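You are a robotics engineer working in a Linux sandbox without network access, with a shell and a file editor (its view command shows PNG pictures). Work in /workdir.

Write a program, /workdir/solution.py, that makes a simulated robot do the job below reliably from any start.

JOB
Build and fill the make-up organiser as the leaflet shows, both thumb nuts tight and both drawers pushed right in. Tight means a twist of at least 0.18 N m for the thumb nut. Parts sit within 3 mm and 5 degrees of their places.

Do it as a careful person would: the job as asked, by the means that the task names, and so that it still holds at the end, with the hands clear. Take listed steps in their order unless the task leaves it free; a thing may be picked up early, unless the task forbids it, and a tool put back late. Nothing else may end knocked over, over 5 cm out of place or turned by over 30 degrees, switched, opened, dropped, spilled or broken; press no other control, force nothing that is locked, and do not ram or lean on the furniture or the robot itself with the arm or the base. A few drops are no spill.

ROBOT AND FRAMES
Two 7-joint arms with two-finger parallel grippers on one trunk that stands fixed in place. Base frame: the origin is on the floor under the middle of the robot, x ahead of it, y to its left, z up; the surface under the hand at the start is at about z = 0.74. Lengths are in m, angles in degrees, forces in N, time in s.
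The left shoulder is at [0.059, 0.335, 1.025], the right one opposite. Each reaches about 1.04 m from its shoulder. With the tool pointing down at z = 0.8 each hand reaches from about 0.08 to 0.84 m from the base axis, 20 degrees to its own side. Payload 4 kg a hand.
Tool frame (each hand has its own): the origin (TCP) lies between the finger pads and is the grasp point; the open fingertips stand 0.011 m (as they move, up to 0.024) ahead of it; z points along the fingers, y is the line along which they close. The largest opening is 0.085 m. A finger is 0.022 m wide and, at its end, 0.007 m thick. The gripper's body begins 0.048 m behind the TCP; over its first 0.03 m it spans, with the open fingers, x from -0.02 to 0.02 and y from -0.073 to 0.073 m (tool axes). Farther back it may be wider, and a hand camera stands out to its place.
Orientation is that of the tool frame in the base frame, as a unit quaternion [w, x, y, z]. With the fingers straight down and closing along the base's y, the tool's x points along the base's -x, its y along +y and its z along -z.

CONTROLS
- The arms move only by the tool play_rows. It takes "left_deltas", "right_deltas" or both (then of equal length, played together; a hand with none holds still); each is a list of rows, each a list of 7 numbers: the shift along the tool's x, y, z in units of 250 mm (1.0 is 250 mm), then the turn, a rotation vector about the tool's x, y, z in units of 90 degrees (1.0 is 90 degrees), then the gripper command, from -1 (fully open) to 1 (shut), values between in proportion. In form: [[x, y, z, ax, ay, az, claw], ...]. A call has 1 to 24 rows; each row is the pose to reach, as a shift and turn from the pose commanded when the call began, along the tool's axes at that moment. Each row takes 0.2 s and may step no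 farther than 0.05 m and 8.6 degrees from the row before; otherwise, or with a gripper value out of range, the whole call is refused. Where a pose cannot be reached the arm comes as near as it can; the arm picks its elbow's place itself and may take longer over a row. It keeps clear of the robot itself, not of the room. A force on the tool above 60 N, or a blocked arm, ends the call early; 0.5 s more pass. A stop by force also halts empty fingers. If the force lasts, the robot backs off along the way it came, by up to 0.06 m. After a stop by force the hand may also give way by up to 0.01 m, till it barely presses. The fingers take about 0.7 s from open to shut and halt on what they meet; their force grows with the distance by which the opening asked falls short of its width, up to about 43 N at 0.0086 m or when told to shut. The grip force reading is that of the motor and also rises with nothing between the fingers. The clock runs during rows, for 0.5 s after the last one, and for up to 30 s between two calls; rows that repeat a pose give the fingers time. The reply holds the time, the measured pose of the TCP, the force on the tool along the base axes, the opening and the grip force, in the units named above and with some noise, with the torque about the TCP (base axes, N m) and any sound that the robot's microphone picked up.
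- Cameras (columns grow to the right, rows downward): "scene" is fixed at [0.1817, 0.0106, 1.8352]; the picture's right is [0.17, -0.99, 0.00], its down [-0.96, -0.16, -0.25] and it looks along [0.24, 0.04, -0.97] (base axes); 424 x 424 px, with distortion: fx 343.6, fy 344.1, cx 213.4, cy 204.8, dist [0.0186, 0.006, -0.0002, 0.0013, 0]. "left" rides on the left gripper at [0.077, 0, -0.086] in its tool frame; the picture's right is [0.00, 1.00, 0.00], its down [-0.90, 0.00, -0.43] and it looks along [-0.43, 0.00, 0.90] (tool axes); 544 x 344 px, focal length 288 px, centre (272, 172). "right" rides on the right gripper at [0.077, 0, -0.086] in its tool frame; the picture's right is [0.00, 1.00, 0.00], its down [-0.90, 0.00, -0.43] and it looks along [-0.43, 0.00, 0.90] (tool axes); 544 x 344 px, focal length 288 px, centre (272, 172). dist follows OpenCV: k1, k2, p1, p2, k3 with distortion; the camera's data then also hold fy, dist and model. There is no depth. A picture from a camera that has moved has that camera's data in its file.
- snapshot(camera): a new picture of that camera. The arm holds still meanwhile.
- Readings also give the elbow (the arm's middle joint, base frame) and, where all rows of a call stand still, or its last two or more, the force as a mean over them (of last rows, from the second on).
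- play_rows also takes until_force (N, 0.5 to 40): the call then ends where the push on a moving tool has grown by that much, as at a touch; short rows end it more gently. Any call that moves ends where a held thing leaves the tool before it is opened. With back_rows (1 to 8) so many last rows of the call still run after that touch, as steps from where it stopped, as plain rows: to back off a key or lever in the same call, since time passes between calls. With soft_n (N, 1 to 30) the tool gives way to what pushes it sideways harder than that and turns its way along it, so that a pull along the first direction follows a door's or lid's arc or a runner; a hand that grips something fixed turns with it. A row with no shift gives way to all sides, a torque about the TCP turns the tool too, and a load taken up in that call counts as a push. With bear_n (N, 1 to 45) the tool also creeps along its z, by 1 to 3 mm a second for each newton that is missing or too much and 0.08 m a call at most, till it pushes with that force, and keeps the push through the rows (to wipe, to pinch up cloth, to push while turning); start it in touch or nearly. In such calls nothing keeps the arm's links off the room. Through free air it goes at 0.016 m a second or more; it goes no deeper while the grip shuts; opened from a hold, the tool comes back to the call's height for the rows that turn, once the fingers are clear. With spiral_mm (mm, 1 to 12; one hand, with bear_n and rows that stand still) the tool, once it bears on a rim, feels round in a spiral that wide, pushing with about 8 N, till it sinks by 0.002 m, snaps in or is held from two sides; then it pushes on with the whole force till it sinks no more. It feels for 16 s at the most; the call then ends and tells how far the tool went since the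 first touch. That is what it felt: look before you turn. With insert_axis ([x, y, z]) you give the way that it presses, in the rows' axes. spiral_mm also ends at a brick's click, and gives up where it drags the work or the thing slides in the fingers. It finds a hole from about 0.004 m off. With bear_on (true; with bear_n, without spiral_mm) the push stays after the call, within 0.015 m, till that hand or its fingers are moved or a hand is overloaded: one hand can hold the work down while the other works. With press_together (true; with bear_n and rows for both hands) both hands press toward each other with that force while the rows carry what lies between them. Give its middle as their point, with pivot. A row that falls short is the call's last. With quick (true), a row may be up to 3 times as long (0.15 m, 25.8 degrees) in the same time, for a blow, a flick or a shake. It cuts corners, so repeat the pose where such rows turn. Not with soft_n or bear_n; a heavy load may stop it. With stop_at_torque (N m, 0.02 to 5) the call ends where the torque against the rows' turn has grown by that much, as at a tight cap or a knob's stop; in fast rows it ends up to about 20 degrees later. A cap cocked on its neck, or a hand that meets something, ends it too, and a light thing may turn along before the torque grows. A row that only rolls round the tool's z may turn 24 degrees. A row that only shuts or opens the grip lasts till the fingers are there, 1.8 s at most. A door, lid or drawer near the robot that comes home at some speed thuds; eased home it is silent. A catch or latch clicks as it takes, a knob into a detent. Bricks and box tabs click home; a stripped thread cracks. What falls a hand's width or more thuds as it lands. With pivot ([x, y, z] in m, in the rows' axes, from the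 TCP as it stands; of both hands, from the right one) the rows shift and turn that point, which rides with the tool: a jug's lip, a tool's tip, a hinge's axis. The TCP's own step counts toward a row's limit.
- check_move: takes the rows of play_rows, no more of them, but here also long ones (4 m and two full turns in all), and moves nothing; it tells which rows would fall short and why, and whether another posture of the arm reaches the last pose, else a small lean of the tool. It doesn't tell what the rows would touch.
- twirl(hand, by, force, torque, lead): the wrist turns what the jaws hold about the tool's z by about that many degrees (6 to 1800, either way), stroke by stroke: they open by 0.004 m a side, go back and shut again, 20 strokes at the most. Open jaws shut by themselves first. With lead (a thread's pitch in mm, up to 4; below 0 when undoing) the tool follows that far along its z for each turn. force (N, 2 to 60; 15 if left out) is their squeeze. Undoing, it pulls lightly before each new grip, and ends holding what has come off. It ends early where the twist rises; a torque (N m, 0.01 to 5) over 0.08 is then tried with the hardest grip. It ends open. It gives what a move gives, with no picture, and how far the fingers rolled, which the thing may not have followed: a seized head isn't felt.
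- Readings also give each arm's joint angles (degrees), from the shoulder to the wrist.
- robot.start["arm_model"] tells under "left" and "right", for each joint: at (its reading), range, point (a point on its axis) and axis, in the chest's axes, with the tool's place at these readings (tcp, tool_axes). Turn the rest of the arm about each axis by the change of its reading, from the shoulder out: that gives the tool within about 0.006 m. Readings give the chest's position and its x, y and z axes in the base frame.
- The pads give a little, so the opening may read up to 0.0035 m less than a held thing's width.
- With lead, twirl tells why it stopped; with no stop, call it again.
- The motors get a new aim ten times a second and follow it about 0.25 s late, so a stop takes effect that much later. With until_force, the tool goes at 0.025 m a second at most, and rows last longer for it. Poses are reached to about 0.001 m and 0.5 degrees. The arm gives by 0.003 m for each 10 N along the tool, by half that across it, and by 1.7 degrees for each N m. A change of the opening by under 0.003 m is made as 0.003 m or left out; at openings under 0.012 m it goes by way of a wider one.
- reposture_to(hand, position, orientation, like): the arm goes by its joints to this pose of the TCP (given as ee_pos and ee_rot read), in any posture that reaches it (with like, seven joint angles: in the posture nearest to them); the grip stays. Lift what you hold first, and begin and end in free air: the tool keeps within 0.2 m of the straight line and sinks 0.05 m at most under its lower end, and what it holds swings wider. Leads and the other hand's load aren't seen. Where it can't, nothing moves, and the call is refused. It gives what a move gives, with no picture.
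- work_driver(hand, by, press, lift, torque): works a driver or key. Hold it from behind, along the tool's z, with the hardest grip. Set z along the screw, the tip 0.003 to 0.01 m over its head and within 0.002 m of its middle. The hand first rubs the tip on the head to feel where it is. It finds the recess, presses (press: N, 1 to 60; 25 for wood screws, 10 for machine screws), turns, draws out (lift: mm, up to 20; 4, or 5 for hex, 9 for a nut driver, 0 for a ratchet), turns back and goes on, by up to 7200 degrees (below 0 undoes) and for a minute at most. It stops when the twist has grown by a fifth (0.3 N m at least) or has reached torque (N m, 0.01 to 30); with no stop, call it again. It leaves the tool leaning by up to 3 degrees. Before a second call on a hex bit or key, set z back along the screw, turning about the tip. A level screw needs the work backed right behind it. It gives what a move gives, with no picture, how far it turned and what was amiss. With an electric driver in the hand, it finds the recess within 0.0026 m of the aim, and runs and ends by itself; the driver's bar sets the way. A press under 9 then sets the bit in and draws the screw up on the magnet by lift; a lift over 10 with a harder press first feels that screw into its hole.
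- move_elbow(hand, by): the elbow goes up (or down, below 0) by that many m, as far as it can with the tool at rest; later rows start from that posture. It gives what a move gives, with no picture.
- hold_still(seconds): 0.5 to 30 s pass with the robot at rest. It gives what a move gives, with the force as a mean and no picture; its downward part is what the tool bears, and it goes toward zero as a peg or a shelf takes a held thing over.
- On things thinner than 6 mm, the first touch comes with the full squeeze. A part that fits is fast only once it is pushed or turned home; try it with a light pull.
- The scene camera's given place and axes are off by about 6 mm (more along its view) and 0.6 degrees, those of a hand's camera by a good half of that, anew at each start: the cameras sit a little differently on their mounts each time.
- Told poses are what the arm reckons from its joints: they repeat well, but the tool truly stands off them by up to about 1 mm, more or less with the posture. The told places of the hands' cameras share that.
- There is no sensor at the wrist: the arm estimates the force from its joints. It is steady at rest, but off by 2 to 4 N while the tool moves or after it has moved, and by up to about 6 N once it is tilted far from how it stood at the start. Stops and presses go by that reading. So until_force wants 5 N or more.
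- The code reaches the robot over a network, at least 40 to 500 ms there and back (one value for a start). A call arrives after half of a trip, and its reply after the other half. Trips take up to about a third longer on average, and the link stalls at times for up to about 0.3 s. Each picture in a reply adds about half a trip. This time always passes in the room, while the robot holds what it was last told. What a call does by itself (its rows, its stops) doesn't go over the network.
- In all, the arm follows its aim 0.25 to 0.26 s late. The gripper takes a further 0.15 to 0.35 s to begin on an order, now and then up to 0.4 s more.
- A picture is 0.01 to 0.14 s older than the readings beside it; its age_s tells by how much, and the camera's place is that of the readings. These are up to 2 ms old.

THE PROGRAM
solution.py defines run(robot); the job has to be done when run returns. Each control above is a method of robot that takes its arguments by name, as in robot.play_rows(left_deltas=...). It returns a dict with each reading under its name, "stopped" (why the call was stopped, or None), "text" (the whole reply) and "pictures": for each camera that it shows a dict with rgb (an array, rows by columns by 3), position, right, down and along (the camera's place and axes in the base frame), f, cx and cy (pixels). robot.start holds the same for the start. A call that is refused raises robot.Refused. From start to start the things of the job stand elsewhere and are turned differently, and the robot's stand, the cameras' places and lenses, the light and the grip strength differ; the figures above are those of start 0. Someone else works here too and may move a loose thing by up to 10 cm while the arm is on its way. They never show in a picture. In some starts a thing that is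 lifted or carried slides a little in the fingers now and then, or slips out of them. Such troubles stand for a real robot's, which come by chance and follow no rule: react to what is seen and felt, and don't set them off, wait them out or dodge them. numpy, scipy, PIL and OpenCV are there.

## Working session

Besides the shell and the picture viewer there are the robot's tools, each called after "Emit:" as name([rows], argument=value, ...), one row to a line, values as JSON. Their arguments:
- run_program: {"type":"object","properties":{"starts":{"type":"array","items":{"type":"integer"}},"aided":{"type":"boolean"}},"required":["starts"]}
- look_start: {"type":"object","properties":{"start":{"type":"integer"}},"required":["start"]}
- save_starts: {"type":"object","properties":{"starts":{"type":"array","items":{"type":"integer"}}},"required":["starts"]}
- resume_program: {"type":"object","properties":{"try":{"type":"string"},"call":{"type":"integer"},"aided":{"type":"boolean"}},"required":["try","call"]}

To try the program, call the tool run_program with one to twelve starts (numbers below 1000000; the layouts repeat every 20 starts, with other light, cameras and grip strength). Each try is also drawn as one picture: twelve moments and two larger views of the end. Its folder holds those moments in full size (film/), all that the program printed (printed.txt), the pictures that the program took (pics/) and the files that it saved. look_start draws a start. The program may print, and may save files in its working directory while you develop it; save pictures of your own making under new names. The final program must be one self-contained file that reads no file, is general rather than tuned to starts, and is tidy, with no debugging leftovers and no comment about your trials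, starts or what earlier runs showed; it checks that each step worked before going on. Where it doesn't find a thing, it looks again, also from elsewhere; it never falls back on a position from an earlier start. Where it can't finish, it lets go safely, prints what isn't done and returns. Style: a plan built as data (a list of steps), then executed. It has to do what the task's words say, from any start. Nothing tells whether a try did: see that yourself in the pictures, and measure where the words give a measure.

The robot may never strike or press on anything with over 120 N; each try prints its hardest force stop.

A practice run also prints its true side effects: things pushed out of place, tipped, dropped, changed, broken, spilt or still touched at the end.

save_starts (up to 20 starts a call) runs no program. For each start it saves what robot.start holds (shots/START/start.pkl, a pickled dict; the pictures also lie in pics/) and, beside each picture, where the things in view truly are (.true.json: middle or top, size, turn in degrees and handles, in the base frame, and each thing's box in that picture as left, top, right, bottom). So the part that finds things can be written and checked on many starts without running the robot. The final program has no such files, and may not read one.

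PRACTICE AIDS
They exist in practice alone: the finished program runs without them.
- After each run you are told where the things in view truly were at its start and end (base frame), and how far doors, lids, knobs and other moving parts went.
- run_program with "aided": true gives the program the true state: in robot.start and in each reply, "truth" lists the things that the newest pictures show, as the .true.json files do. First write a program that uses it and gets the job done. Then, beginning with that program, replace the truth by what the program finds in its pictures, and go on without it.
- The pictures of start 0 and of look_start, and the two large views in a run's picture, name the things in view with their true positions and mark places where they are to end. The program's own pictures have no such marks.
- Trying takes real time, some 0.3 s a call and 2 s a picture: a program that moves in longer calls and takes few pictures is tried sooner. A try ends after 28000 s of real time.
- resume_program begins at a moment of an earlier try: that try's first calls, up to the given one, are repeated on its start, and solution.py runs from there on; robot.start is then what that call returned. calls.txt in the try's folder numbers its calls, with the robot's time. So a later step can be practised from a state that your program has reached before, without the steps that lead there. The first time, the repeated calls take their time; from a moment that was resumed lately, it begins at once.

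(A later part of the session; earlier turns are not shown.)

```bash
cd /workdir && ls && wc -l src/*.py && cat dry.py
```

```text
__pycache__
dev_kin.py
devlib.py
dry.py
dump.py
ed.py
ev.sh
exp_lib.py
exp_main.py
lg.sh
mk.py
mkdrop.py
mont.py
mv.py
pics
rect.py
runs
shots
solution.py
src
start0
summ.py
t1.py
t10.py
t11.py
t12.py
t13.py
t14.py
t15.py
t16.py
t17.py
t18.py
t19.py
t2.py
t20.py
t21.py
t22.py
t23.py
t24.py
t25.py
t26.py
t27.py
t28.py
t29.py
t3.py
t30.py
t31.py
t32.py
t33.py
t34.py
t35.py
t36.py
t37.py
t38.py
t39.py
t4.py
t40.py
t41.py
t42.py
t43.py
t44.py
t45.py
t46.py
t47.py
t48.py
t49.py
t5.py
t50.py
t51.py
t52.py
t53.py
t54.py
t6.py
t7.py
t8.py
t9.py
tmp
vw.py
x1.py
x2.py
x3.py
x4.py
x5.py
x6.py
x7.py
    94 src/a_geom.py
    62 src/b_arm.py
   297 src/c_shapes.py
   262 src/d_fit.py
   164 src/e_rig.py
   267 src/f_find.py
   122 src/g_grips.py
   312 src/h_plan.py
   419 src/j_job.py
   461 src/k_fitting.py
    41 src/z_main.py
  2501 total
"""dry.py N...  kinematic dry run of the plan on layout N (tmp/worldN.pkl);  dry.py RUN:CALL from a checkpoint"""
import glob,pickle,sys,time,traceback
for f in sorted(glob.glob('/workdir/src/*.py')): exec(compile(open(f).read(),f,'exec'),globals())
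np.set_printoptions(precision=2,suppress=True,linewidth=180)
DEV={}; VERB='-v' in sys.argv; OUT=[]
def log(*a):
    if a[0]=='!! trouble' and OUT[-1:]!=['[%s]'%a[1]]: OUT.append('[%s]'%a[1])
    if VERB: print(*a)
def md(T): v=to_vector(T); return np.round(np.r_[v[:3]*1000,np.degrees(v[3:])],1)
def called(*a): pass
def pictured(*a): pass
def checkpoint(job,tag): log('==',tag)
def fit(freedom,*a,**k): return {t:1.0 for t in freedom}
def locate(*a,**k): return 1,1
def seems_gone(*a): return False
def in_sight(*a): return True
def relocate(*a): return True
class Fake:
    class Refused(Exception): pass
    def __init__(s,model,tools):
        s.model=model; s.tools=dict(tools); s.gap={h:.085 for h in HANDS}; s.width={h:0 for h in HANDS}; s.kin={h:Kinematics(model,h) for h in HANDS}; s.rows=0
        s.start={**model,**s.read()}
    def read(s):
        r={'stopped':None,'text':'','clock':s.rows*.2}
        for h in HANDS:
            T=s.tools[h]; x,y,z,w=Rotation.from_matrix(T[:3,:3]).as_quat(); j=s.kin[h].solve(T[None])
            r.update({h+'_ee_pos':T[:3,3].copy(),h+'_ee_rot':[w,x,y,z],h+'_finger_gap':s.gap[h],h+'_joint angles':s.kin[h].as_read(j[0]),h+'_elbow':s.kin[h].bones(j)[0][0],h+'_ft_force':[0,0,0],h+'_wrist_torque':[0,0,0],h+'_finger_force':0})
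        return r
    def play_rows(s,**k):
        for h in HANDS:
            if h+'_deltas' in k:
                R=np.array(k[h+'_deltas']); s.rows+=len(R)+3
                P=[np.eye(4)]+[from_vector(np.r_[r[:3]*.25,r[3:6]*np.pi/2]) for r in R]
                for a,b in zip(P,P[1:]):
                    d,an=apart(a,b)
                    if d>.05 or an>8.6 and not (d<.005 and an<24): raise s.Refused('step %.3f %.1f'%(d,an))
                s.tools[h]=s.tools[h]@P[-1]; s.gap[h]=(1-R[-1,6])/2*.085 or s.width[h]
        return s.read()
    def hold_still(s,**k): s.rows+=3; return s.read()
    def move_elbow(s,**k): return s.read()
    def twirl(s,hand,**k): s.gap[hand]=.035; return {**s.read(),'stopped':'torque asked'}
    def snapshot(s,camera):
        C=s.tools[camera]@CAMERA_MOUNT; s.rows+=2
        return {'pictures':{camera:dict(rgb=np.zeros((8,8,3)),f=288,cx=272,cy=172,position=C[:3,3],right=C[:3,0],down=C[:3,1],along=C[:3,2])}}
def note(x): OUT.append(x); log('##',x)
def spy(cls,name,fn):
    old=getattr(cls,name)
    def new(self,*a,**k):
        return fn(old,self,*a,**k)
    setattr(cls,name,new)
def _grasp(old,self,hand,thing,grip,*a,**k):
    self.rig.robot.width[hand]=grip.width*MM; note(hand[0].upper()+thing.kind[:2]); return old(self,hand,thing,grip,*a,**k)
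def _watch(old,self,*a,**k):
    r=old(self,*a,**k)
    if not r: note('(blind)')
    return r
spy(Job,'release',lambda old,self,hand,*a:(old(self,hand,*a),self.rig.robot.width.update({hand:0}))[0]); spy(Job,'grasp',_grasp); spy(Job,'watch',_watch)
spy(Job,'hand_over',lambda old,self,*a:(note('(over)'),old(self,*a))[1]); spy(Job,'set_down',lambda old,self,*a:(note('(down)'),old(self,*a))[1])
if os.path.exists('/workdir/dry_patch.py') if (os:=__import__('os')) else 0: exec(open('/workdir/dry_patch.py').read())
MODEL=pickle.load(open('/workdir/shots/0/start.pkl','rb')); MODEL={k:MODEL[k] for k in ('arm_model','chest position')}
def from_state(run,call):
    st=pickle.load(open(glob.glob(f'/workdir/runs/{run}*')[0]+'/states.pkl','rb'))[int(call)]
    job=Job(Fake(st['model'],{h:shift(*o)@aim for h,(o,aim,c) in st['arms'].items()}))
    job.things+=[Thing(k,p,c) for k,c,p,h in st['things']]
    for t,(k,c,p,h) in zip(job.things,st['things']): t.holder=job.things[h] if isinstance(h,int) else h
    job.base=job.things[0]; job.planner.level=job.base.pose[2,3]-.016; e=st['extra']; job.holds={h:Hold(Grip(*g),p) for h,(g,p,s) in e['holds'].items()} if 'doubted' in e else {}; job.planner.area=e['area']; job.seated={k:Fitting(job,'left',p,job.things[i],inv(at(*p.seat))@job.things[i].pose) for k,i in e['seated'].items() for p in PLAN if p.name==k}; job.origins={t:t.placed(job.rig.tools()) for t in job.things}
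    for h in HANDS:
        if job.load(h): job.rig.robot.width[h]=job.rig.robot.gap[h]=job.holds[h].grip.width*MM; job.arms[h].claw=1
    job.rig.call('hold_still'); return job
def from_layout(n):
    job=Job(Fake(MODEL,{h:overhead(.42,.58*(1 if h=='left' else -1)) for h in HANDS})); rack=None
    for k,c,p in pickle.load(open(f'/workdir/tmp/world{n}.pkl','rb')):
        if k not in('wall','mirror','divider'): d=TABLE+rests_of(k)[0][2,3]-p[2,3]
        p=shift(z=d)@p; t=Thing(k,p,c); job.things.append(t)
        if 'rack' in k: rack=t
        if k in('wall','mirror','divider'): t.holder,t.pose=rack,inv(rack.pose)@p
        if k=='deck': job.things.append(Thing('deck rest',p@shift(z=-.011)))
    job.base=job.things[0]; job.planner.level=job.base.pose[2,3]-.016; job.planner.area=cv2.convexHull(np.array([t.placed()[:2,3] for t in job.things],np.float32)); return job
if __name__=='__main__':
    for a in sys.argv[1:]:
        if a[0]=='-': continue
        job=from_state(*a.split(':')) if ':' in a else from_layout(int(a)); OUT.clear(); t0=time.time()
        for step in PLAN:
            if step.name in job.seated: continue
            try: job.carry_out([step])
            except Trouble as e:
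                note('!!%s'%(step.name))
                if VERB: traceback.print_exc()
                t=next((t for t in job.things if t.holder in HANDS),None) or next(t for t in job.things if t.kind==step.kind and t.holder is not job.base and step.colour in (None,t.colour))
                t.holder,t.pose=job.base,at(*step.seat); job.seated[step.name]=Fitting(job,'left',step,t,np.eye(4))
                for h in HANDS: job.rig.robot.tools[h]=job.arms[h].aim=overhead(.42,.58*(1 if h=='left' else -1))
                job.rig.call('hold_still')
        print(a,' '.join(OUT),'%.0fs/%.0fs'%(time.time()-t0,job.rig.robot.rows*.2),flush=True)
```

```bash
cd /workdir && cat src/k_fitting.py src/z_main.py
```

```text
# ---------------------------------------------------------------- putting parts in their seats

SEATED = spread(0.6, 0.6, 0.3, 0.3, 0.3, 0.3)
TIGHT = 0.28
SNUG_TRIES = [(0, 0, yaw) for yaw in (0, 0, 0.5, -0.5, 1, -1)]
LOOSE_TRIES = [(0, 0, 0)] + [(1.3 * x, 1.3 * y, 0) for x, y in ((1, 0), (-1, 0), (0, 1), (0, -1), *product((1, -1), (1, -1)))]


class Step(NamedTuple):
    """A part, its seat on the base and the way from there into free air (mm), how it is put in and how brought home."""
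    name: str
    kind: str
    seat: tuple
    way: tuple
    method: str
    finish: str = None
    colour: str = None

    def takes(self, thing):
        return thing.kind == self.kind and self.colour in (None, thing.colour)


class Fitting:
    """One hand brings a part into its seat, while the other hand's camera watches."""

    def __init__(self, job, hand, step, thing, symmetry):
        self.job, self.hand, self.step, self.thing, self.symmetry = job, hand, step, thing, symmetry
        self.arm = job.arms[hand]
        self.cameras = [hand]
        self.felt = False

    def run(self):
        """Do what is left to do, also after a mishap."""
        if self.thing.holder == self.hand:
            try:
                self.hover()
                self.review_walls()
                getattr(self, self.step.method)()
            except Trouble:
                if not (self.job.has_lost(self.hand) and self.is_guided()):
                    self.withdraw()
                    raise
                self.job.release(self.hand, self.job.base)
                self.inspect()
            checkpoint(self.job, "let go " + self.step.name)  #dbg
        if self.step.finish:
            getattr(self, self.step.finish)()
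        self.confirm()

    def seat(self):
        return self.job.base.pose @ at(*self.step.seat)

    def home(self):
        """The part's pose on the base once it is in its seat."""
        return at(*self.step.seat) @ self.symmetry

    def tool(self, away):
        """The tool's pose when the part is `away` from its seat."""
        return self.seat() @ away @ self.symmetry @ inv(self.thing.pose)

    def away(self):
        """Where the part is, as seen from its seat."""
        return inv(self.seat()) @ self.thing.placed(self.job.rig.tools()) @ inv(self.symmetry)

    def height(self, x=0):
        """How many mm the part is above its seat, at this place along it."""
        return apply(self.away(), (x * MM, 0, 0))[2] / MM

    def is_guided(self):
        """Whether the part is so far in that it stays on its way without the hand."""
        return np.linalg.norm(self.away()[:3, 3]) / MM < np.linalg.norm(self.step.way[1]) - 8

    def hover(self):
        """Bring the part to the outer end of its way, and the other hand's camera to where it sees that."""
        job, other = self.job, other_hand(self.hand)
        tools = [self.tool(at(*offset)) for offset in self.step.way]
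        inner, outer = tools[0], tools[-1]
        tools.append(inner @ shift(z=-BACK))
        job.make_room(self.hand, tools)
        job.travel(self.hand, moved(outer, 0.012 * UP))
        if job.watch(other, self.thing, [inner @ self.thing.pose, outer @ self.thing.pose], tools):
            self.cameras = [other, self.hand]

    def review_walls(self):
        """Make sure that the walls stand as they were put, as long as no panel holds them."""
        job, walls = self.job, list(self.job.seated.values())
        if walls and all(wall.thing.kind == "wall" for wall in walls):
            views = job.look(*self.cameras)
            self.track_base(views)
            for wall in walls:
                if job.strays.count(wall.thing) < 3 and in_sight(wall.thing, views, job.things):
                    if wall.judge(views) < 0.45 or not wall.is_home():
                        wall.give_up()
                        raise Trouble(f"{wall.step.name} doesn't stand as it was put")
                    wall.thing.pose = wall.home()

    def withdraw(self):
        """Take a part that is still held back out along its way."""
        if self.thing.holder == self.hand and np.linalg.norm(self.away()[:3, 3]) < 0.12:
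            way = np.array(self.step.way) * MM
            for start, end in zip(way, way[1:]):
                left = max((end - self.away()[:3, 3]) @ unit(end - start), 0)
                self.arm.feel(moved(self.arm.aimed(), self.seat()[:3, :3] @ unit(end - start) * left), 15)

    def track_base(self, views):
        job, base = self.job, self.job.base
        riders = [rider for rider in job.riders(base) if rider is not self.thing]
        last = base.pose
        share = fit({base: SLID}, views, job.things, (4, 3, 2, 1.5), riders=riders)[base]
        if share < 0.65:
            starts = [last @ flat(x * MM, y * MM, 0, yaw) for x, y, yaw in product((-5, 0, 5), (-5, 0, 5), (-2, 0, 2))]
            share = best_fit(base, [base.pose] + starts, SLID, views, job.things, riders=riders)
        log("   base", round(share, 2), md(inv(last) @ base.pose))  #dbg
        if share < 0.5:
            base.pose = last
            job.doubt(base)
            raise Trouble("the base isn't where it was")

    def measure(self):
        views = self.job.look(*self.cameras)
        self.track_base(views)
        self.job.measure(self.hand, views, over_base=True)

    def advance(self, away):
        """Set the part on course, then move it on to `away` or till it meets something."""
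        goal, now = self.tool(away), self.arm.aimed()
        left = (now - goal)[:3, 3] @ self.seat()[:3, :3]
        left = left * (np.abs(left) == np.abs(left).max())
        first = moved(goal, self.seat()[:3, :3] @ (left - np.clip(left, -0.002, 0.002)))
        rows = np.concatenate([between(now, first, 0.003), between(first, goal, 0.003)])
        stopped = self.arm.play(rows, free=away[2, 3] > 0.012, until_force=5)
        log("   advance", md(away)[:3], "stopped" if stopped else "", md(self.away()), self.arm.reading("ft_force"))  #dbg

    def feel_in(self):
        """Feel round for the opening, bearing on the rim."""
        self.arm.bear(-UP, 8, spiral_mm=2)
        log("   spiral", md(self.away()), self.arm.reading("ft_force"))  #dbg

    def lower(self, offset, slack=2.2):
        """Lower the part to `offset` (mm); where it lands on a rim, feel for the opening."""
        enough, snug = max(offset[2], 0) + slack, self.thing.kind != "cup"
        for x, y, yaw in SNUG_TRIES if snug else LOOSE_TRIES:
            self.measure()
            if self.height() > enough:
                self.advance(at(*offset) @ at(x, y, 0) @ turn("z", yaw * 0.06 / max(self.thing.shape.radius, 0.06)))
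            landed = self.height()
            if landed > enough and snug:
                self.feel_in()
            if self.height() < enough:
                return
            if offset[2] < 0 and self.is_guided() and self.height() > landed - 6 and self.settles():
                return
            self.arm.go(moved(self.arm.pose(), 0.006 * UP))
        raise Trouble(f"the {self.step.name} doesn't go in")

    def settles(self):
        """Open the fingers and see whether the part is home without them; if not, they take it again."""
        thing, held = self.thing, self.thing.pose
        self.arm.jaws(self.job.holds[self.hand].grip.opening * MM)
        thing.holder, thing.pose = self.job.base, at(*self.step.seat) @ self.away() @ self.symmetry
        home = False
        with suppress(Trouble):
            home = self.inspect() > 0.5 and self.is_home()
        log("   settles", home)  #dbg
        thing.holder, thing.pose = self.hand, inv(self.arm.pose()) @ thing.placed() if home else held
        if not home:
            self.arm.jaws(0)
        return home

    def insert(self):
        """Lower the part down its way and let go."""
        for offset in self.step.way[::-1]:
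            if self.height() > offset[2] + 2.2:
                self.lower(offset)
        self.job.release(self.hand, self.job.base)

    def lay(self):
        """Thread the deck onto the stud by the hand, swing its far end onto the other stud, and lower it."""
        end = STUD_X * np.sign((self.symmetry @ inv(self.thing.pose))[0, 3])

        def ends(near, far):
            """The deck with its holes at these (y, z) from their seats."""
            slope_y, slope_z = np.degrees(np.subtract(near, far) / (2 * end))
            return at(end, *near) @ turn("z", slope_y) @ turn("y", -slope_z) @ at(-end, 0, 0)

        def swing(near, far, width):
            rows = [self.tool(ends((0, near), (width * share, far))) for share in (-1, -0.5, 0, 0.5, 1, 1, 0.5, 0, -0.5, -1, -1, 0)]
            self.arm.play(rows, free=False)

        for near, far in (((-4, 42), (-4, 42)), ((-4, 26), (-5, 29)), ((0, 21), (-3, 26)), ((0, 10), (-3, 20))):
            self.measure()
            self.advance(ends(near, far))
        if self.height(end) > 13:
            self.feel_in()
        for width in (3, 4, 5, 6):
            if self.height(end) > 13:
                raise Trouble("the deck doesn't go over the stud")
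            swing(9, 16 - width, width)
            self.measure()
            log("   ends", self.height(end), self.height(-end))  #dbg
            if self.height(-end) < 17.5 - width:
                break
        else:
            raise Trouble("the deck doesn't go over the far stud")
        self.advance(ends((0, -1), (0, -2)))
        if self.height(end) > 2.2:
            self.feel_in()
        self.measure()
        log("   ends", self.height(end), self.height(-end))  #dbg
        if self.height(-end) > 2.2:
            swing(0, -3, 2)
        self.job.release(self.hand, self.job.base)

    def thread(self):
        """Set the nut on its stud."""
        for offset in self.step.way[:0:-1]:
            self.lower(offset)
        self.lower((0, 0, 5), 4.5)
        self.arm.jaws(0.036)
        self.thing.holder, self.thing.pose = self.job.base, self.home()

    def tighten(self):
        """Spin the nut down till it is tight."""
        arm = self.arm
        self.job.park(other_hand(self.hand))
        self.cameras = [self.hand]
        for _ in range(8):
            yaw = yaw_of(inv(self.seat()) @ arm.aimed())
            arm.go(self.seat() @ flat(0, 0, 0.0055 + fingertip(0.026), yaw) @ turn("x", 180))
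            reason = arm.twirl(720, lead=1.0, torque=TIGHT)
            self.felt = bool(reason) and "torque asked" in reason
            seen = self.inspect() > 0.3
            if self.felt or not seen:
                break
        arm.go(arm.aimed() @ shift(z=-BACK), 0.015)
        if seen and not self.felt:
            raise Trouble(f"the {self.step.name} doesn't get tight")

    def slide(self):
        """Start the drawer in its bay and let go of it."""
        inner, mouth, above = np.array(self.step.way)
        for offset in (above, mouth):
            self.measure()
            self.advance(at(*offset))
        for x, z in ((0, 0), (0, -0.7), (0, 0.7), (0.8, 0), (-0.8, 0), (0, -1.4)):
            self.measure()
            self.advance(at(*mouth + (x, 10, z)))
            self.measure()
            if self.away()[1, 3] / MM > mouth[1] + 8:
                break
            self.advance(at(*mouth))
        else:
            raise Trouble(f"{self.step.name} doesn't go into its bay")
        self.advance(at(*inner))
        self.measure()
        self.job.release(self.hand, self.job.base)

    def push(self):
        """Push the drawer by its knob, with shut fingers, till it stops."""
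        job, pushes = self.job, pushes_of("drawer")
        clear = min(self.away()[1, 3] / MM, 0) - 4
        berth = Berth(self.seat(), np.array([(0, -MM, 0), (0, clear * MM, 0)]) @ self.seat()[:3, :3].T)
        costs = np.array([job.planner.rate(hand, self.thing, pushes, berth) + (hand != self.hand) for hand in HANDS])
        if not np.isfinite(costs).any():
            raise Trouble(f"no hand gets at the knob of {self.step.name}")
        (side, index), = cheapest(costs, 1)
        hand, push = HANDS[side], pushes[index].pose
        arm = job.arms[hand]
        arm.jaws(0)
        job.make_room(hand, [self.seat() @ push])
        job.travel(hand, self.seat() @ at(0, clear, 0) @ push)
        log("   push", hand, md(push), md(self.away()))  #dbg
        for force in (5, 6, 8, 11):
            arm.feel(self.seat() @ at(0, 3, 0) @ push, force)
            pushed = arm.pose() @ inv(push)
            log("   pushed", md(inv(self.seat()) @ pushed), arm.reading("ft_force"))  #dbg
            if (inv(self.seat()) @ pushed)[1, 3] > -0.0008:
                break
        arm.go(arm.pose() @ inv(push) @ at(0, -8, 0) @ push)
        arm.go(arm.aimed() @ shift(z=-BACK), 0.015)
        self.track_base(job.look(*self.cameras))
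        depth = (inv(self.seat()) @ pushed)[1, 3] / MM
        self.thing.pose = at(*self.step.seat) @ at(0, min(depth, 0), 0)
        if depth < -1.5:
            raise Trouble(f"{self.step.name} sticks")
        self.felt = depth < 2.4

    def inspect(self):
        views = self.job.look(*self.cameras)
        self.track_base(views)
        return self.judge(views)

    def judge(self, views):
        """Fit the part, let go of, to views: in its seat, unless another pose fits clearly better.

        Gives the share of its edges that were found.
        """
        thing, home, last = self.thing, self.home(), self.thing.pose
        share = best_fit(thing, [home], SEATED, views, self.job.things, (3, 2, 1.5))
        seated, outward = thing.pose, unit(np.subtract(self.step.way[1], self.step.way[0]))
        starts = [last] + [at(*outward * distance) @ home for distance in (3, 6, 9, 12)]
        starts += [home @ turn("y", lean) for lean in (-4, 4) if thing.kind == "wall"]
        other = best_fit(thing, starts, JOLTED, views, self.job.things) if share < 0.88 else 0
        log("   inspect", self.step.name, round(share, 2), round(other, 2), md(self.away()))  #dbg
        if other > max(share + 0.12, 0.6):
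            return other
        thing.pose = seated
        return share

    def is_home(self):
        away, shape = self.away(), self.thing.shape
        feet = shape.corners[shape.corners[:, 2] == shape.low[2]]
        lean = 2.5 if self.thing.kind == "wall" else 4
        return ((apply(away, feet) - feet)[:, 2].max() < 0.0026 and away[2, 2] > np.cos(np.radians(lean))
                and np.linalg.norm((apply(away, shape.middle) - shape.middle)[:2]) < 0.004)

    def confirm(self):
        """Make sure that the part sits in its seat, with looks from elsewhere if the first leaves doubt."""
        job, thing = self.job, self.thing
        for hand in (None, self.hand, other_hand(self.hand)):
            if hand and job.watch(hand, thing, [thing.placed()]):
                self.cameras = [hand]
            seen = self.inspect() > 0.5
            if (seen or self.felt) and self.is_home():
                thing.pose = self.home()
                job.seated[self.step.name] = self
                return
        if not (seen and self.step.finish):
            self.give_up()
        raise Trouble(f"the {self.step.name} doesn't sit in its place")

    def give_up(self):
        self.job.seated.pop(self.step.name, None)
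        self.job.lose(self.thing)


class Job(Handling):
    """Works through the steps of a plan."""

    def __init__(self, robot):
        super().__init__(robot)
        self.seated = {}
        self.fitting = None

    def memory(self):  #dbg
        ix = lambda t: self.things.index(t) if t in self.things else None; ft = lambda f: (f.hand, f.step.name, ix(f.thing), f.symmetry, f.cameras)  #dbg
        return dict(holds={h: (tuple(g.grip), g.pose, 1) for h, g in self.holds.items()}, area=self.planner.area, seated={k: ix(f.thing) for k, f in self.seated.items()}, doubted=[ix(t) for t in self.doubted], strays=[ix(t) for t in self.strays], origins={ix(t): p for t, p in self.origins.items()}, fitting=self.fitting and ft(self.fitting))  #dbg

    def left_of(self, plan):
        return [step for step in plan if step.name not in self.seated]

    def carry_out(self, plan):
        """Work on the first step that isn't done, by as many changes of grip and fresh starts as it takes."""
        effort = Counter()
        while self.left_of(plan):
            step = self.left_of(plan)[0]
            if not effort[step]: checkpoint(self, step.name)  #dbg
            effort[step] += 1
            if effort[step] > 60:
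                raise Trouble(f"the {step.name} doesn't get to its place")
            try:
                self.settle_doubts()
                self.work_on(step)
            except Trouble as trouble:
                log("!! trouble", trouble)  #dbg
                checkpoint(self, "trouble")  #dbg
                effort[step] += 4
                if effort[step] > 56:
                    raise
                self.recover()

    def work_on(self, step):
        """Do the next thing that brings a step on."""
        if self.fitting and self.fitting.step is step and self.fitting.thing.holder is self.base:
            return self.fitting.run()
        berth = Berth(self.base.pose @ at(*step.seat), np.array(step.way) * MM @ self.base.pose[:3, :3].T)
        hand = next((hand for hand in HANDS if self.load(hand)), None)
        if hand is None:
            return self.fetch(step, berth)
        thing = self.load(hand)
        if not step.takes(thing) or self.planner.is_blocked(thing, berth):
            return self.put_aside(hand) if thing.kind in STANDERS else self.let_go(hand)
        grip, start = self.holds[hand].grip._replace(pose=inv(thing.pose)), thing.placed(self.rig.tools())
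        target = (self.planner.seating(hand, thing, grip, start, berth)
                  or self.planner.detour(hand, thing, grip, start, self.planner.offers(thing, berth)))
        if target is None:
            self.let_go(hand)
            raise Trouble(f"the {step.kind} can't be brought to its place in this grip")
        if isinstance(target, Meeting):
            self.hand_over(hand, target)
        elif target.way is LIFT:
            self.set_down(hand, target)
        else:
            checkpoint(self, "held " + step.name)  #dbg
            self.fitting = Fitting(self, hand, step, thing, inv(berth.pose) @ target.pose)
            self.fitting.run()

    def fetch(self, step, berth):
        """Pick up a part for a step, one that has gone astray first; else what is in its way."""
        loose = [thing for thing in self.things if step.takes(thing) and thing.holder is not self.base]
        if not loose:
            thing = next(thing for thing in self.missing if step.takes(thing))
            self.missing.remove(thing)
            self.things.append(thing)
            self.doubt(thing)
            raise Trouble(f"the {step.kind} is nowhere to be seen")
        for group in [[thing] for thing in loose if thing in self.strays] + [loose] + [[thing] for thing in loose]:
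            choice = self.planner.fetching(group, berth) or len(group) == 1 and self.clearing(group[0], berth)
            if choice:
                return self.pick(*choice)
        self.doubt(loose[0].holder or loose[0])
        raise Trouble(f"there is no way to bring a {step.kind} to its place")

    def clearing(self, thing, berth):
        """Which hand is to pick up which loose thing that keeps a part from its seat, and in which grip; or None."""
        planner, ends = self.planner, (thing.placed(), berth.pose)
        loose = [other for other in self.things if other.holder is None and other.kind in STANDERS and other is not thing]
        loose.sort(key=lambda other: min(separation(other.shape, other.pose[None], thing.shape, end, 1)[0] for end in ends))
        planner.ignored, culprits = loose[:5], []
        for other in loose[:5][::-1] if planner.fetching([thing], berth) else []:
            planner.ignored.remove(other)
            if not planner.fetching([thing], berth):
                planner.ignored.append(other)
                culprits.append(other)
        planner.ignored = []
        for other in culprits:
            grips = grips_of(other.kind)
            costs = np.array([planner.rate(hand, other, grips, Berth(other.pose, LIFT)) for hand in HANDS])
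            for side, index in cheapest(costs, 1):
                return HANDS[side], other, grips[index]
        return None

    def put_aside(self, hand):
        """Stand what a hand holds on a free spot, well away from the organiser and from where it stood."""
        thing = self.load(hand)
        grip, start = self.holds[hand].grip._replace(pose=inv(thing.pose)), thing.placed(self.rig.tools())
        shunned = np.vstack([apply(self.base.pose, [(x, -0.07, 0) for x in (-0.12, 0, 0.12)]), self.origins[thing][:3, 3]])
        berth = self.planner.spot(hand, thing, grip, start, [(hand, grip)], shunned)
        if berth is None:
            raise Trouble(f"there is no free spot for the {thing.kind}")
        self.set_down(hand, berth)

    def let_go(self, hand):
        """Put down what a hand holds: where it came from, else on a free spot, else on what is below it."""
        for way in (lambda: self.set_down(hand, Berth(self.origins[self.load(hand)], LIFT)), lambda: self.put_aside(hand)):
            if self.load(hand):
                with suppress(Trouble):
                    way()
        if self.load(hand):
            self.arms[hand].feel(moved(self.arms[hand].aimed(), -0.4 * UP), pace=0.005)
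            self.release(hand)

    def stand_down(self):
        """Leave both hands empty and clear of everything."""
        for hand in HANDS:
            with suppress(Trouble):
                self.recover()
                self.let_go(hand)
                self.park(hand)


# ---------------------------------------------------------------- the plan

# What stands on the table: kind, colour, and what it carries where (mm).
STOCK = [
    *((kind, None, []) for kind in ("base", "deck", "leaflet")),
    ("panel rack", None, [(kind, (0, y, 8)) for kind, y in zip(("mirror", "divider"), RACKED_PANELS)]),
    ("wall rack", None, [("wall", (x, 2.5, 15)) for x in RACKED_WALLS]),
    *((kind, None, []) for kind in ("cup", "cup", "drawer", "drawer")),
    ("lipstick", "red", []), ("lipstick", "orange", []), ("nut", None, []), ("nut", None, []), ("lipstick", "black", []),
]


def rising(*heights):
    return tuple((0, 0, height) for height in heights)


PLAN = [
    *(Step(f"wall {number}", "wall", (x, 0, 0), rising(-1, 13), "insert") for number, x in enumerate(WALL_X, 1)),
    Step("mirror panel", "mirror", (0, MIRROR_Y, 0), rising(-1, 43, 80), "insert"),
    Step("divider", "divider", (0, DIVIDER_Y, 0), rising(-1, 43, 80), "insert"),
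    Step("deck", "deck", (0, DECK_Y, DECK_Z), ((0, 0, -1), (0, 0, 21), (0, -4, 28), (0, -4, 42)), "lay"),
    *(Step(f"thumb nut {number}", "nut", (x, DECK_Y, DECK_Z + SHEET), rising(0, 16, 30), "thread", "tighten")
      for number, x in enumerate((-STUD_X, STUD_X), 1)),
    *(Step(f"drawer {number}", "drawer", (x, -23.5, 0), ((0, -41.5, 0.6), (0, -69, 0.6), (0, -69, 25)), "slide", "push")
      for number, x in enumerate((-86, 86), 1)),
    *(Step(f"cup {number}", "cup", (x, 30, 0), rising(-1, 81), "insert") for number, x in enumerate((-86, 86), 1)),
    *(Step(f"{colour} lipstick", "lipstick", (x, DECK_Y, -WELL_DEPTH), rising(-1, 58), "insert", colour=colour)
      for colour, x in zip(("red", "orange", "black"), WELL_X)),
]


def run(robot):
    job = Job(robot)
    try:
        job.survey(STOCK)
        job.carry_out(PLAN)
    except Exception as trouble:
        print(f"Stopped: {trouble}. Not done:", ", ".join(step.name for step in job.left_of(PLAN)))
    job.stand_down()
```

```bash
cd /workdir && export OMP_NUM_THREADS=1 && (timeout 560 python dry.py 0 1 2 3 4 5 6 7 8 9 > tmp/dry_a.txt 2>&1 &  timeout 560 python dry.py 10 11 12 13 14 15 16 17 18 19 > tmp/dry_b.txt 2>&1; wait); cat tmp/dry_a.txt tmp/dry_b.txt
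```

```text
0 Lwa Lwa Lwa Lwa Lmi Rdi Lde Lnu Lnu Ldr Ldr Rcu Rcu Rli Rli Rli 20s/660s
1 Lwa Lwa Lwa Lwa Rmi Rdi Lde Rnu Rnu (down) Lnu Ldr Ldr Rcu Rcu Rli Rli Rli 19s/677s
2 Lwa Lwa Lwa Lwa Rmi Rdi Lde Lnu Rnu Ldr Ldr Rcu Rcu Rli Rli Rli 16s/654s
3 Lwa Lwa Lwa Lwa Rmi Rdi Lde Rnu Rnu Ldr Ldr Rcu Rcu Rli Rli Rli 15s/653s
4 Lwa Lwa Lwa Lwa Lmi Ldi Lde (blind) Lnu Lnu Ldr Ldr Lcu Rcu Lli Lli Lli 15s/679s
5 Lwa Lwa Lwa Lwa Rmi (over) Lmi Ldi Lde Lnu Rnu Ldr Ldr Rcu Rcu Lli Rli Lli 15s/720s
6 Lwa Lwa Lwa Lwa Rmi (over) Lmi Ldi Lde Rnu (down) Lnu Rnu Ldr Ldr Lcu Rcu Rli Rli Rli (down) Lli 20s/746s
7 Lwa Lwa Lwa Lwa Rmi Rdi Rde Rnu Rnu Ldr Ldr Rcu Rcu Rli Rli Rli 17s/654s
8 Lwa Lwa Lwa Lwa Rmi Rdi Lde Rnu (down) Lnu Rnu Ldr Ldr Rcu Rcu Rli Rli Lli 20s/690s
9 Lwa Lwa Lwa Lwa Rmi Rdi Lde (blind) Lnu Lnu Ldr Ldr Rcu Rcu Rli Rli Rli 18s/614s
10 Lwa Lwa Lwa Lwa Lmi Ldi Lde Lnu Rnu Ldr Ldr Lcu Rcu Rli Lli Rli 19s/671s
11 Lwa Lwa Lwa Lwa Lmi Ldi Lde Lnu Lnu Ldr Ldr Rcu Rcu Lli Lli Rli 16s/638s
12 Lwa Lwa Lwa Lwa Lmi Ldi Lde Lnu Lnu Ldr Lcu (down) Ldr Lcu Rcu Lli Lli Lli 18s/725s
13 Lwa Lwa Lwa Lwa Lmi Rdi Lde Lnu Lnu Ldr Ldr Rcu Rcu Rli Rli Rli 16s/644s
14 Lwa Lwa Lwa Lwa Rmi Rdi Lde Rnu (down) Lnu Rnu Ldr Ldr Rcu [there is no way to bring a cup to its place] !!cup 2 Rli Rli Rli 47s/833s
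15 Lwa (over) Rwa Lwa Lwa Lwa Rmi Rdi Rde Rnu Rnu (down) Lnu Ldr (down) Rdr Ldr (down) Ldr Rcu Rcu Rli Rli Rli 23s/793s
16 Lwa Lwa Lwa Lwa Rmi Rdi Lde Lnu Lnu Ldr Ldr Rcu Rcu Rli Rli Rli 17s/662s
17 Lwa Lwa Lwa Lwa Rmi Rdi Lde (blind) Rnu Rnu (down) Rnu Rdr Ldr Rcu Rcu Rli Lli Rli 26s/676s
18 Lwa Lwa Lwa Lwa Rmi Rdi Lde Rnu Rnu Ldr Ldr Rcu Lcu Rli Rli Rli 18s/689s
19 Lwa Lwa Lwa Lwa Lmi Ldi Lde Lnu Rnu Ldr Ldr Rcu Rcu Rli Lli Lli 15s/677s
```

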